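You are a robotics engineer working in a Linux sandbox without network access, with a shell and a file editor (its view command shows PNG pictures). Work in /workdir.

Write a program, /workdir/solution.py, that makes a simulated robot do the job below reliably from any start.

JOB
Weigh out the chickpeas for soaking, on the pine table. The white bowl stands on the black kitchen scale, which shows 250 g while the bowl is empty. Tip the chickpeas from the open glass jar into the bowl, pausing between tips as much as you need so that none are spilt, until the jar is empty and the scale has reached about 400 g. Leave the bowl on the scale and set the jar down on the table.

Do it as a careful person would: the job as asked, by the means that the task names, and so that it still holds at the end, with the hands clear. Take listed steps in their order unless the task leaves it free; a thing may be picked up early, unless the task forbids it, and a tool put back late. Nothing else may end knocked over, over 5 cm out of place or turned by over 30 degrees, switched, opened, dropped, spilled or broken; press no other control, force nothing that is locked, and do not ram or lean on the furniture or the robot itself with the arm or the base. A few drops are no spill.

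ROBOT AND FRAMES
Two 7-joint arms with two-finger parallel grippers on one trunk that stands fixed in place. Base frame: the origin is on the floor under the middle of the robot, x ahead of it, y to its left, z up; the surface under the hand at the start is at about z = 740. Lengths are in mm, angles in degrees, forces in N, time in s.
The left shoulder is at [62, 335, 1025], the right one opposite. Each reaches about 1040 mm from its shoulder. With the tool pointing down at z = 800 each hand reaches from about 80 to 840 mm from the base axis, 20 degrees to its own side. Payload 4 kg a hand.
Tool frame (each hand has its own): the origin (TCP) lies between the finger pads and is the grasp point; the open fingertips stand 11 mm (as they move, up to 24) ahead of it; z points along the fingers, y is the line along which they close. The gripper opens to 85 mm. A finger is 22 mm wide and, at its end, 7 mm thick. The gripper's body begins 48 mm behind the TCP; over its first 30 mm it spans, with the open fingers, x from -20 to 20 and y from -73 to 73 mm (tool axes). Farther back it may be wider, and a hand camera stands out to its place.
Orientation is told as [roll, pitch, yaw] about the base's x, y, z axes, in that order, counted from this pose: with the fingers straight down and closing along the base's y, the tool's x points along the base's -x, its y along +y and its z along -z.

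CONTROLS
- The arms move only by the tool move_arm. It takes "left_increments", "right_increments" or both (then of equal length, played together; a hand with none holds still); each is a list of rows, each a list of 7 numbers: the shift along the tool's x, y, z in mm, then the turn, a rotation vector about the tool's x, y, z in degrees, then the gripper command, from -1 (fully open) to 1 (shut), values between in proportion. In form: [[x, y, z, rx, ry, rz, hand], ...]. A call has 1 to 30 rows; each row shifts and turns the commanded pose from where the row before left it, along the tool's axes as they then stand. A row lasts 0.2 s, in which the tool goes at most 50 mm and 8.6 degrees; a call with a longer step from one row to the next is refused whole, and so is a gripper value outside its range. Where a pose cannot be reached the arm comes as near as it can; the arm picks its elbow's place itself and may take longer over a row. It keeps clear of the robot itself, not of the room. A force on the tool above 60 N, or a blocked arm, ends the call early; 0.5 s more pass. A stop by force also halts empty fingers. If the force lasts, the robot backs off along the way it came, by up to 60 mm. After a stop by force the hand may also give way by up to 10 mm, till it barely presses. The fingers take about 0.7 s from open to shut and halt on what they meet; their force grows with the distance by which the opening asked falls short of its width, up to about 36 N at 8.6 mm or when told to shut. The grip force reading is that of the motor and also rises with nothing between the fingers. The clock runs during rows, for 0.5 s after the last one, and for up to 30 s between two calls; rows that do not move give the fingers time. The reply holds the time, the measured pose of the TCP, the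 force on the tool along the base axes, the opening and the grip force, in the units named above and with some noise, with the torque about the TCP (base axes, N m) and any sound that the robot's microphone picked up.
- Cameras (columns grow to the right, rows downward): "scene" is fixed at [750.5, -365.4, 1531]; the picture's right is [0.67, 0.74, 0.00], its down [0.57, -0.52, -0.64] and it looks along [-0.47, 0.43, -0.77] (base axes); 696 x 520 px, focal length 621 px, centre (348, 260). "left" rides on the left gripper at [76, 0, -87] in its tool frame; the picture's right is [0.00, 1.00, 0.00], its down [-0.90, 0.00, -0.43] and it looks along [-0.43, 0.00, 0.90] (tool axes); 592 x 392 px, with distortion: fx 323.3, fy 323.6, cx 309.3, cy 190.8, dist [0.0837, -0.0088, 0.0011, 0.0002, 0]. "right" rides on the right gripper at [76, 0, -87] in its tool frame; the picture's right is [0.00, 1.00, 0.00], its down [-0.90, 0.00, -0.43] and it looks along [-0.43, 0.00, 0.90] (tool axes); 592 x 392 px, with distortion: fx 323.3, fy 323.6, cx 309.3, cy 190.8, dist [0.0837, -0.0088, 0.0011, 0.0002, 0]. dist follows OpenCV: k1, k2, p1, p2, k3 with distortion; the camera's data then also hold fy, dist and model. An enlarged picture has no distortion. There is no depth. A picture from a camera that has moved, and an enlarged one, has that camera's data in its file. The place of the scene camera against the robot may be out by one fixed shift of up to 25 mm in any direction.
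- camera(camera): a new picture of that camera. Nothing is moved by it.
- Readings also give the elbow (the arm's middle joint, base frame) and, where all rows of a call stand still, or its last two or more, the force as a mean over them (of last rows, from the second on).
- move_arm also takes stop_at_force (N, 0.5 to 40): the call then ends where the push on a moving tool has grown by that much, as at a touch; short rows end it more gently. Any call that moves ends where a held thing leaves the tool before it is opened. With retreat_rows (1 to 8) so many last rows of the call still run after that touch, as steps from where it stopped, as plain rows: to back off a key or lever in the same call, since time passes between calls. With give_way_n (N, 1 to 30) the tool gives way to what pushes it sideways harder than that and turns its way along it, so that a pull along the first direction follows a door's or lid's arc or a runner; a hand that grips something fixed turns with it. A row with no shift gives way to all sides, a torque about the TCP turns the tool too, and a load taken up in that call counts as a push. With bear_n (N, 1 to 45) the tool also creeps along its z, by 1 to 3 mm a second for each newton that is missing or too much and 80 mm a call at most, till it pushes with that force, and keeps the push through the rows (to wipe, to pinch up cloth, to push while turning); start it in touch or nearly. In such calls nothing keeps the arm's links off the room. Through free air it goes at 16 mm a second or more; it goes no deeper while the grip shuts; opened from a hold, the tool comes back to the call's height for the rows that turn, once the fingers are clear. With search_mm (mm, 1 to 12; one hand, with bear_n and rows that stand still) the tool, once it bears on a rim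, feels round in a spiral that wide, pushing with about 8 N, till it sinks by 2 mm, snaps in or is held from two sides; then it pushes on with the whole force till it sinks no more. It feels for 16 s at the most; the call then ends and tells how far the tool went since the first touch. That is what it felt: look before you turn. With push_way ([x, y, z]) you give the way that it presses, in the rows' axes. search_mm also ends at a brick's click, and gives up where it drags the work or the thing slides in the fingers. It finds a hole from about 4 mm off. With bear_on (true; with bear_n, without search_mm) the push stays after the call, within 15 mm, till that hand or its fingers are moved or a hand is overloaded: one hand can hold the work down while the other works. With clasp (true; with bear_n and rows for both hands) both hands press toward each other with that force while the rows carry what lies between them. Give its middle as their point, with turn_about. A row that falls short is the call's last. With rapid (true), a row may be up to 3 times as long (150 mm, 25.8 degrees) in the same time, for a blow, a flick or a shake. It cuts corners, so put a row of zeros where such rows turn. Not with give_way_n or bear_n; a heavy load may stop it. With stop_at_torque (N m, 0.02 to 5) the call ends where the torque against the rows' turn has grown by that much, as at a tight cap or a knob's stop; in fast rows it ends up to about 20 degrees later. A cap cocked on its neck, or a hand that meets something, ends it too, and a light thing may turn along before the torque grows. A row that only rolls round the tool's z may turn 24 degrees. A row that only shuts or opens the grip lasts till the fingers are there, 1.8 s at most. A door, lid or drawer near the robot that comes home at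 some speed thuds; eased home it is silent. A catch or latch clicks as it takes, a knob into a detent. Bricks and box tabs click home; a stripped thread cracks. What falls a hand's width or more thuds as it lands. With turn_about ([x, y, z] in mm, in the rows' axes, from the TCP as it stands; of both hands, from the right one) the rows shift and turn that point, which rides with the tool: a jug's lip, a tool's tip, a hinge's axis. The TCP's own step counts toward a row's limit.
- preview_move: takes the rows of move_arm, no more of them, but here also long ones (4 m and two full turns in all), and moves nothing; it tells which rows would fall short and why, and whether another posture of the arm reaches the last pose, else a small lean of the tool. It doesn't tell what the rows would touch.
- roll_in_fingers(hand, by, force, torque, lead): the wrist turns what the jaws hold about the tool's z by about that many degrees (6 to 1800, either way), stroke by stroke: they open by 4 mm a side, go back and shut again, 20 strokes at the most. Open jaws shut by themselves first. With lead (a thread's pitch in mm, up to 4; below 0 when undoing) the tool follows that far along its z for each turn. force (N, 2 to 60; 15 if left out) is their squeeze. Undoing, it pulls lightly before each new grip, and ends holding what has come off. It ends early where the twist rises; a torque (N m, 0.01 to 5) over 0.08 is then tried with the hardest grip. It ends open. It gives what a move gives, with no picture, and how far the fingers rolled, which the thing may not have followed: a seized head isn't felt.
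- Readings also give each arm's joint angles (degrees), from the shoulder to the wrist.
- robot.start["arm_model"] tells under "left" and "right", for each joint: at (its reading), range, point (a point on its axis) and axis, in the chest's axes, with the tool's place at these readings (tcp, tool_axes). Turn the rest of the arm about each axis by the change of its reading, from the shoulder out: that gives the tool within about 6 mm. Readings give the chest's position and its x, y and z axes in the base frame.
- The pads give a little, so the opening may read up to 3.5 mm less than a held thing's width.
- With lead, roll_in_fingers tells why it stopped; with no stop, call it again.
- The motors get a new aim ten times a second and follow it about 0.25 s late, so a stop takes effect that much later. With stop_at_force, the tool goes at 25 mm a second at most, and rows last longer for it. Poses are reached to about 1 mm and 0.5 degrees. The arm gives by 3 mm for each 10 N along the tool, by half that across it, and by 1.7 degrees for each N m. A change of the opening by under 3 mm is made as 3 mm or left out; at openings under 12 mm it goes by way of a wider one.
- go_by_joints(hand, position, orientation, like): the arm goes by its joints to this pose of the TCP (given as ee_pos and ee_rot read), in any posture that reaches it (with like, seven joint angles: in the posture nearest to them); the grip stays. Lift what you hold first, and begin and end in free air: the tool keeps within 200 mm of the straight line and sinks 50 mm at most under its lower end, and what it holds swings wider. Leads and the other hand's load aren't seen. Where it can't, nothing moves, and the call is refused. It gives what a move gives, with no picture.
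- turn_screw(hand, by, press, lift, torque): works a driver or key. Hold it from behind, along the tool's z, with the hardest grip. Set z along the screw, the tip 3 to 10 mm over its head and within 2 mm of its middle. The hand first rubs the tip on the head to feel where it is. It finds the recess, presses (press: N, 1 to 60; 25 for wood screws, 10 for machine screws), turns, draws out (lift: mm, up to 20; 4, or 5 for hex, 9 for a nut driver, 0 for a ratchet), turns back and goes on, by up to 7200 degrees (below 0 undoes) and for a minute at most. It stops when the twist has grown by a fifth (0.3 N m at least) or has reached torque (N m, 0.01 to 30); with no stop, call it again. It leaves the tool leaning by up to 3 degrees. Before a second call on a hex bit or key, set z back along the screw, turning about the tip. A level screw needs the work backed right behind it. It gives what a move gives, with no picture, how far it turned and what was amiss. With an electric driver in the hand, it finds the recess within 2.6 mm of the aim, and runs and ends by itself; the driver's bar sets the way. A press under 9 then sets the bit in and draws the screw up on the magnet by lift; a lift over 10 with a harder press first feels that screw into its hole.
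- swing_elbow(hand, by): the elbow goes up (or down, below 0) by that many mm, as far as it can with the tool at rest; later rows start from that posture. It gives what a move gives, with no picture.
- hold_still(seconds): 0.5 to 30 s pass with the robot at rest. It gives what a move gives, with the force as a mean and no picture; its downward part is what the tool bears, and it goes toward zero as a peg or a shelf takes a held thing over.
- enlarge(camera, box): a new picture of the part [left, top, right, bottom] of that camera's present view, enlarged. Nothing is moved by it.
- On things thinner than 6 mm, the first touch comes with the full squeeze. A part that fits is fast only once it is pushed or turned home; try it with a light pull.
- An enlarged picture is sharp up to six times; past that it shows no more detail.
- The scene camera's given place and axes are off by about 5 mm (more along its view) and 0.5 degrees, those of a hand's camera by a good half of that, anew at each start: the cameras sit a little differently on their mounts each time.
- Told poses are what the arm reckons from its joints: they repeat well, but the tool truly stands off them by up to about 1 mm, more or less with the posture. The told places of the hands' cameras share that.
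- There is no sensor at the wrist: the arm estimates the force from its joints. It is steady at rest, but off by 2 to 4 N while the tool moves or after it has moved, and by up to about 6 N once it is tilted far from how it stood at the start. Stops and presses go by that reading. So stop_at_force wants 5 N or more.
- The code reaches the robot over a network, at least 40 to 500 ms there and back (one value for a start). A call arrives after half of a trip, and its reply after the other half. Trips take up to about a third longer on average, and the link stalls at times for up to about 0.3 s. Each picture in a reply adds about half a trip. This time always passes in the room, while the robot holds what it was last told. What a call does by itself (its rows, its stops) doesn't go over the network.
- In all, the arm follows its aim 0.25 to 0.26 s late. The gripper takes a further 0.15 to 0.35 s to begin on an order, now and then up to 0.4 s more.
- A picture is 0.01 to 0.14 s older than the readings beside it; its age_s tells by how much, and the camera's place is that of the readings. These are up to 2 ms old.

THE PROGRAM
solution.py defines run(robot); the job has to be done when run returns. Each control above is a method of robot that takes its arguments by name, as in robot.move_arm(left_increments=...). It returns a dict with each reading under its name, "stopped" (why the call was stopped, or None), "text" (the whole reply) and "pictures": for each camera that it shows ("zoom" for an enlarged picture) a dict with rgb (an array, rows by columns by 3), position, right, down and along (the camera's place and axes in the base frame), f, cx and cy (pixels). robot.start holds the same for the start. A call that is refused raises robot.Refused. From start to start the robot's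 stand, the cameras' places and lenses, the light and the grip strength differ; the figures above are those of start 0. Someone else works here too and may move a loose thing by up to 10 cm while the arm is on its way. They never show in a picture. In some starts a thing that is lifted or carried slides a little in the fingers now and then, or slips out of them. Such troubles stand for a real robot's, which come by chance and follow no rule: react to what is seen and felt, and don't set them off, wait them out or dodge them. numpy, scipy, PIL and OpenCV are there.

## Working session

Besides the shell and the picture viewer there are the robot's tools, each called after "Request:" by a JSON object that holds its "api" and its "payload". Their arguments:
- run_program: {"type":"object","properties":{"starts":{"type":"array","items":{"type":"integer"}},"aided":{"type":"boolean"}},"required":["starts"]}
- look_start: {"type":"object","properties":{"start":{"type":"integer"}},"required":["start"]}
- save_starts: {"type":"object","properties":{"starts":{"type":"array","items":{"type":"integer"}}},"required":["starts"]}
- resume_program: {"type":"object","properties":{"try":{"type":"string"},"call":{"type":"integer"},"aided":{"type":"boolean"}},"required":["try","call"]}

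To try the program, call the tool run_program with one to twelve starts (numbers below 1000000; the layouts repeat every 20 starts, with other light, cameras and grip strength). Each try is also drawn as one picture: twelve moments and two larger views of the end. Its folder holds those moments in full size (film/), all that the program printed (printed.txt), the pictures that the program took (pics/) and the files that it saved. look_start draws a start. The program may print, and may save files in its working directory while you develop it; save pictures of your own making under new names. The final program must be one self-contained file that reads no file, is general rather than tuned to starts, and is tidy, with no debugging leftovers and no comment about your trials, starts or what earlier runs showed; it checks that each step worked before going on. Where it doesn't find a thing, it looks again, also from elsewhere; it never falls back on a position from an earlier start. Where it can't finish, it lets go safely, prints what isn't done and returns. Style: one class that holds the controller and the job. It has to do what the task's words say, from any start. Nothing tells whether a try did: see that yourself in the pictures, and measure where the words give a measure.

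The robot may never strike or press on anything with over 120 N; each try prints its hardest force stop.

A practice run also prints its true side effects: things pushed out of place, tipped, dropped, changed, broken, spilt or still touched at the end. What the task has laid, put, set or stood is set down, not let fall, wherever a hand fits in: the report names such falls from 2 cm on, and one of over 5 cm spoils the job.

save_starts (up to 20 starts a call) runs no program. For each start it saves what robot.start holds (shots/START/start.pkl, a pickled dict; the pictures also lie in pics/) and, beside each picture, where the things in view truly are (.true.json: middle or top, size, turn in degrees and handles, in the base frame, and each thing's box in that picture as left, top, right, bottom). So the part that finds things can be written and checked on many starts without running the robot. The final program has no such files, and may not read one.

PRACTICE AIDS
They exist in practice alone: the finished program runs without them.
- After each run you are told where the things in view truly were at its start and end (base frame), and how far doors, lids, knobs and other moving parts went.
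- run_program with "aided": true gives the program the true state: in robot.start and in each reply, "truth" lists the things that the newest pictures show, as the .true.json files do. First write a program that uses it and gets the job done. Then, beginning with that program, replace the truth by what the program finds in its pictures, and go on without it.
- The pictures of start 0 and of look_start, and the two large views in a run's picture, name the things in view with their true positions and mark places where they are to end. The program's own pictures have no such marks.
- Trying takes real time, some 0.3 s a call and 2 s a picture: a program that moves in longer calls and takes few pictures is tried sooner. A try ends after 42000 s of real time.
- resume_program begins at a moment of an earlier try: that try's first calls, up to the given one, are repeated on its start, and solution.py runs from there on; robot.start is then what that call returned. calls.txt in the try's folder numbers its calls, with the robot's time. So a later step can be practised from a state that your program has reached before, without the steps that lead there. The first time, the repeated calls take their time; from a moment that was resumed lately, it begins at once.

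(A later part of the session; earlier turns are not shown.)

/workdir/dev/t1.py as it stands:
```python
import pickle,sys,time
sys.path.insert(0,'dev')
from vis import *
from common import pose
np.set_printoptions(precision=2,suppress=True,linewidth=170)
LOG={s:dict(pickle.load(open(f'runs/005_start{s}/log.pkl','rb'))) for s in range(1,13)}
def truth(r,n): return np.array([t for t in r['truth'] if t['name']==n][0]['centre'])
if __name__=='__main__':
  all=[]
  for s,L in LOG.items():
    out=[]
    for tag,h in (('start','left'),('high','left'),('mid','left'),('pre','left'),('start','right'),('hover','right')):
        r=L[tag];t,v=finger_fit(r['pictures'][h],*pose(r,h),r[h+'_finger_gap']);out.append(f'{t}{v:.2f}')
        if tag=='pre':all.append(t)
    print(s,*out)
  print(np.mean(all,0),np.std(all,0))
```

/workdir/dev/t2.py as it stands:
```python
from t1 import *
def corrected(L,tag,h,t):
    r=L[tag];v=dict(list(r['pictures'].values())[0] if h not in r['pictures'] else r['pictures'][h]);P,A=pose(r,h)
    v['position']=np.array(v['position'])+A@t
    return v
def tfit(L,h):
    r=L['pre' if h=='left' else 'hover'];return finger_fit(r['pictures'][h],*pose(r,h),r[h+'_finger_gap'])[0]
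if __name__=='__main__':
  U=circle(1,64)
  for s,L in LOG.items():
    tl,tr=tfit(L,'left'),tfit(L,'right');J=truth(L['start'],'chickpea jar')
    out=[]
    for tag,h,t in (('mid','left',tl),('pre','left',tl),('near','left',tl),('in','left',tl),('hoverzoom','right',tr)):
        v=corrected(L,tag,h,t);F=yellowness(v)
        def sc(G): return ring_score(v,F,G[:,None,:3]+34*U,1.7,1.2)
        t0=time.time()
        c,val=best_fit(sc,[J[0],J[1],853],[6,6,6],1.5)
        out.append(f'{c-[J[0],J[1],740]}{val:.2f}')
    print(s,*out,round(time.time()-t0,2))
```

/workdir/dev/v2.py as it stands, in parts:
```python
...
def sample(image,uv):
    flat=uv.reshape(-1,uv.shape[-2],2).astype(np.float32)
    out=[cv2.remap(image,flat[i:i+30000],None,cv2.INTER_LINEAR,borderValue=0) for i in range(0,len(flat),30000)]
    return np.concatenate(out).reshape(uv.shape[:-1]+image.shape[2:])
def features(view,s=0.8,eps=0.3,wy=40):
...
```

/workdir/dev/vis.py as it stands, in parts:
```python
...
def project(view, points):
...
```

View /tmp/m.png

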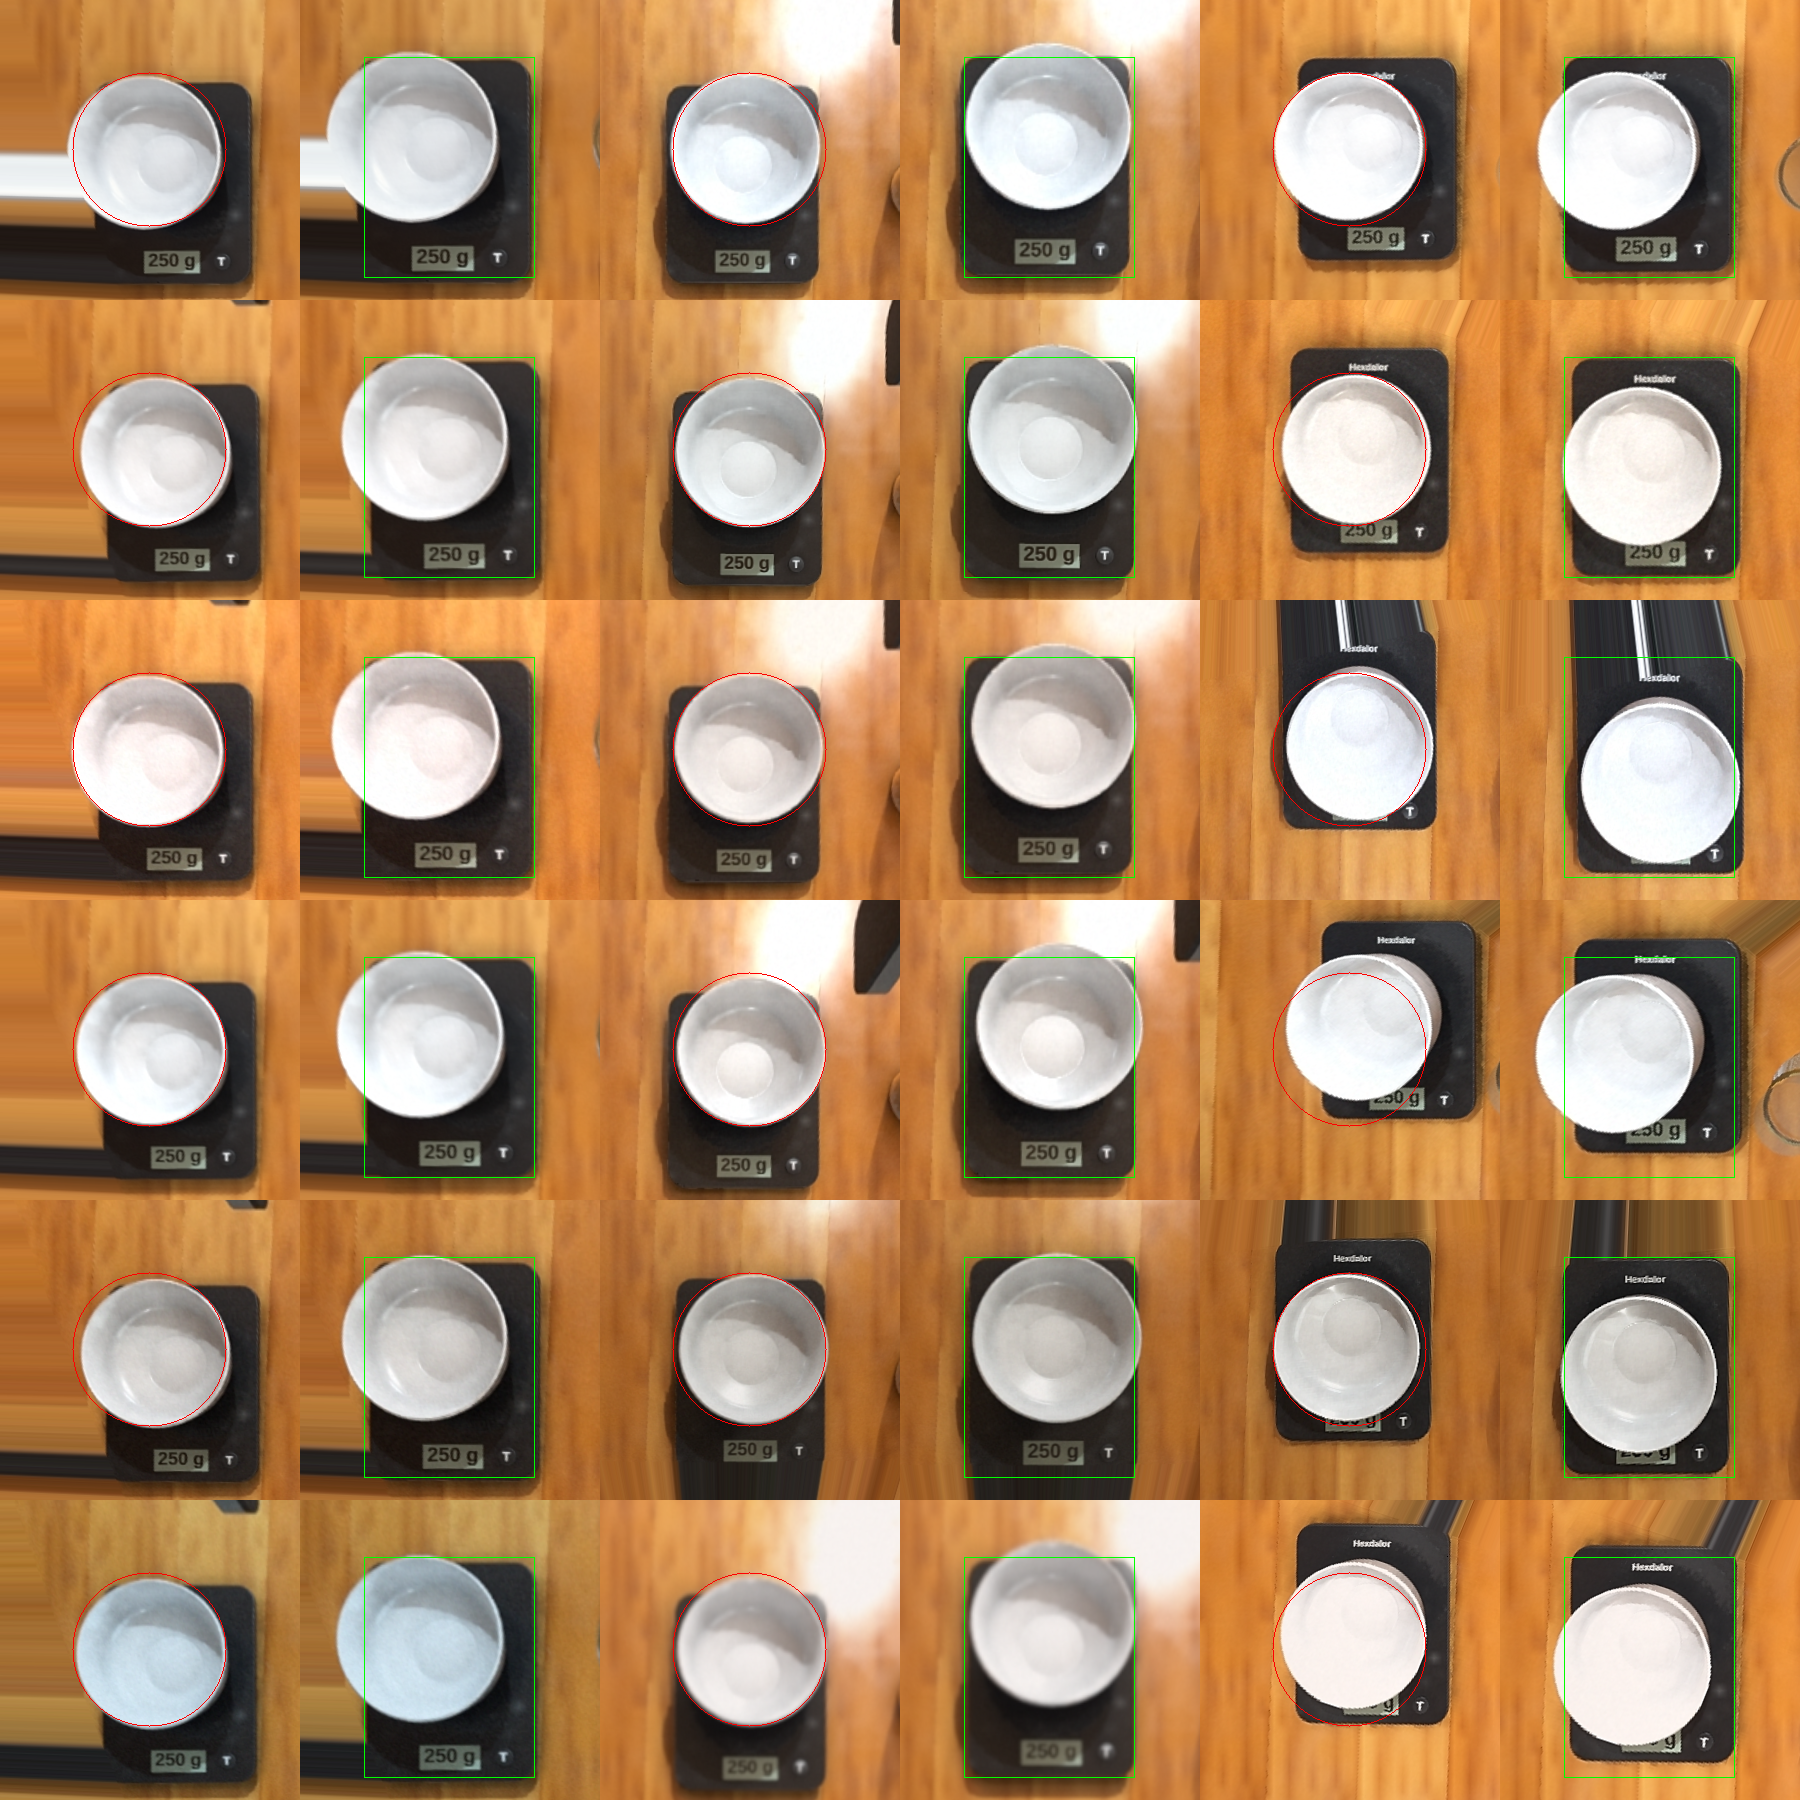

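```bash
cd /workdir; cat > dev/t5.py <<'E'
from t2 import *
import v2
ims=[]
for s in (1,2,4,9,11):
    L=LOG[s];row=[]
    for tag in ('pre','out'):
        v=L[tag]['pictures']['left'];Y,E=v2.features(v)
        row+= [v['rgb'][130:330,210:410,::-1],cv2.cvtColor(np.clip(128+Y[130:330,210:410]*1500,0,255).astype(np.uint8),8)]
    for tag in ('hoverzoom','endzoom'):
        v=L[tag]['pictures']['zoom'];Y,E=v2.features(v,1.5)
        row+= [cv2.resize(v['rgb'][...,::-1],(300,200)),cv2.resize(cv2.cvtColor(np.clip(128+Y*1500,0,255).astype(np.uint8),8),(300,200))]
    ims.append(np.hstack(row))
cv2.imwrite('/tmp/m.png',np.vstack(ims))
E
python3 dev/t5.py
```

```text
(no output)
```

View /tmp/m.png

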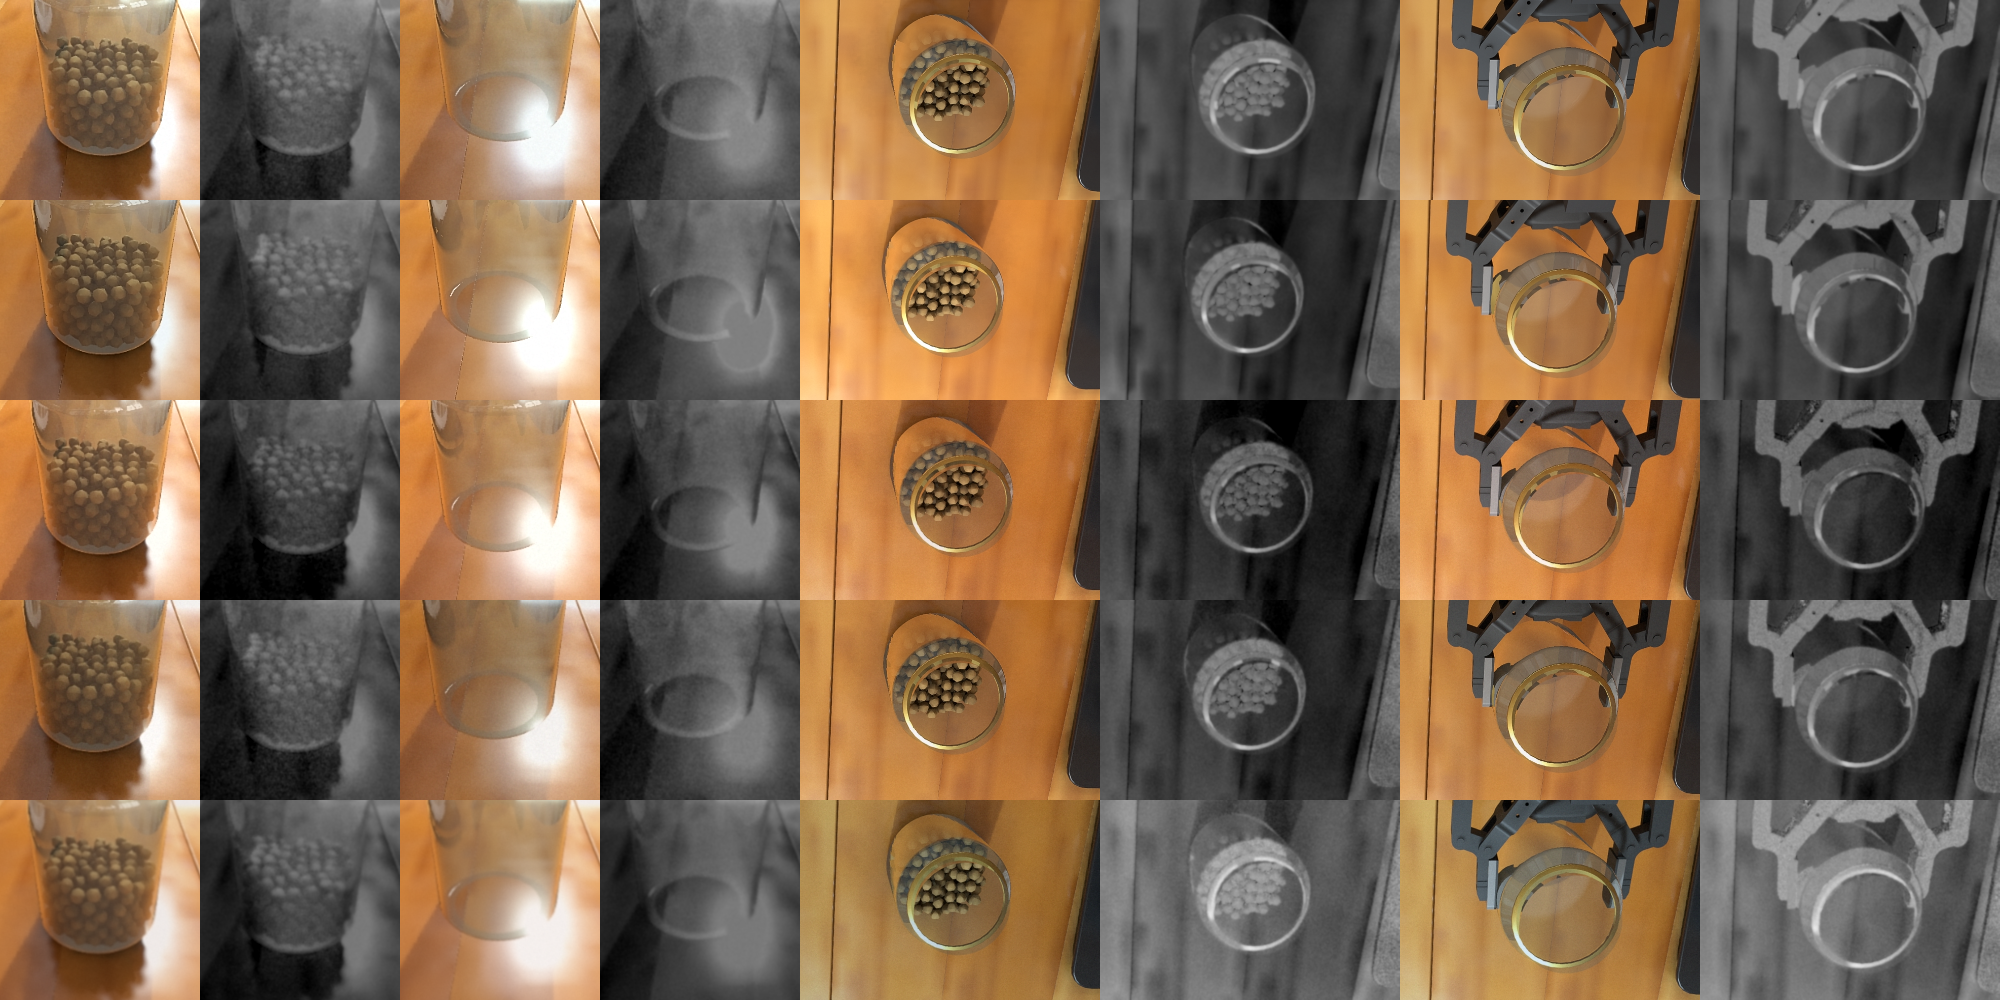

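```bash
cd /workdir; cat >> dev/v2.py <<'E'
def axes_at(yaw):
    c,s=np.cos(np.radians(yaw)),np.sin(np.radians(yaw)); return np.array([c,s,0]),np.array([-s,c,0])
def flatten(view,centre,yaw,length,width,mm):
    ahead,left=axes_at(yaw)
    a,l=np.meshgrid(np.arange(length/2-mm/2,-length/2,-mm),np.arange(width/2-mm/2,-width/2,-mm),indexing='ij')
    pts=centre+a[...,None]*ahead+l[...,None]*left
    return sample(view['rgb'],project(view,pts)),pts
E
cat > dev/t6.py <<'E'
from t2 import *
import v2
ims=[]
for s,L in LOG.items():
    B=truth(L['start'],'bowl');tr=tfit(L,'right');row=[]
    for tag in ('disp0','disp1'):
        v=corrected(L,tag,'right',tr)
        C=np.array([444,B[1]+7,758.5])
        im,pts=v2.flatten(v,C,0,50,90,0.4)
        g=im[...,1]
        _,m=cv2.threshold(g,0,255,cv2.THRESH_OTSU)
        cs,_=cv2.findContours(m,cv2.RETR_EXTERNAL,cv2.CHAIN_APPROX_NONE);c=max(cs,key=cv2.contourArea)[:,0]
        (x,y),(w,h),ang=cv2.minAreaRect(pts[c[:,1],c[:,0],:2].astype(np.float32))
        yaw=(ang+45)%90-45
        print(s,tag,np.array([x,y-B[1],min(w,h),max(w,h),yaw]),end='  ')
        im2,_=v2.flatten(v,np.array([x,y,758.5]),yaw,26,62,0.25)
        row+=[cv2.resize(im,(187,104))[...,::-1],im2[...,::-1]]
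    print()
    ims.append(np.hstack(row))
cv2.imwrite('/tmp/m.png',np.hstack([np.vstack(ims[:6]),np.vstack(ims[6:])]))
E
python3 dev/t6.py
```

```text
1 disp0 [444.   3.  24.  60.   0.]  1 disp1 [444.    2.8  24.   60.4   0. ]  
2 disp0 [443.2  -0.8  24.   59.6   0. ]  2 disp1 [443.2  -0.8  24.   59.6   0. ]  
3 disp0 [442.4  -3.4  24.   59.2   0. ]  3 disp1 [442.2  -3.4  23.6  59.2   0. ]  
4 disp0 [445.2   3.2  24.   60.4   0. ]  4 disp1 [445.2   3.2  24.   60.4   0. ]  
5 disp0 [444.8   0.4  24.   59.6   0. ]  5 disp1 [444.8   0.4  24.   59.6   0. ]  
6 disp0 [445.4  -1.4  23.6  59.2   0. ]  6 disp1 [445.4  -1.6  23.6  59.6   0. ]  
7 disp0 [443.6  -0.4  24.   59.6   0. ]  7 disp1 [443.6  -0.2  24.   60.    0. ]  
8 disp0 [443.8   1.   23.6  60.    0. ]  8 disp1 [443.8   1.   23.6  60.    0. ]  
9 disp0 [443.6   1.4  24.   60.    0. ]  9 disp1 [443.6   1.4  24.   60.    0. ]  
10 disp0 [445.6  -3.2  24.   59.6   0. ]  10 disp1 [445.6  -3.2  24.   59.6   0. ]  
11 disp0 [444.8   1.4  24.   60.    0. ]  11 disp1 [444.8   1.4  24.   60.    0. ]  
12 disp0 [445.   -2.6  23.6  59.2   0. ]  12 disp1 [445.   -2.4  23.6  59.6   0. ]  
```

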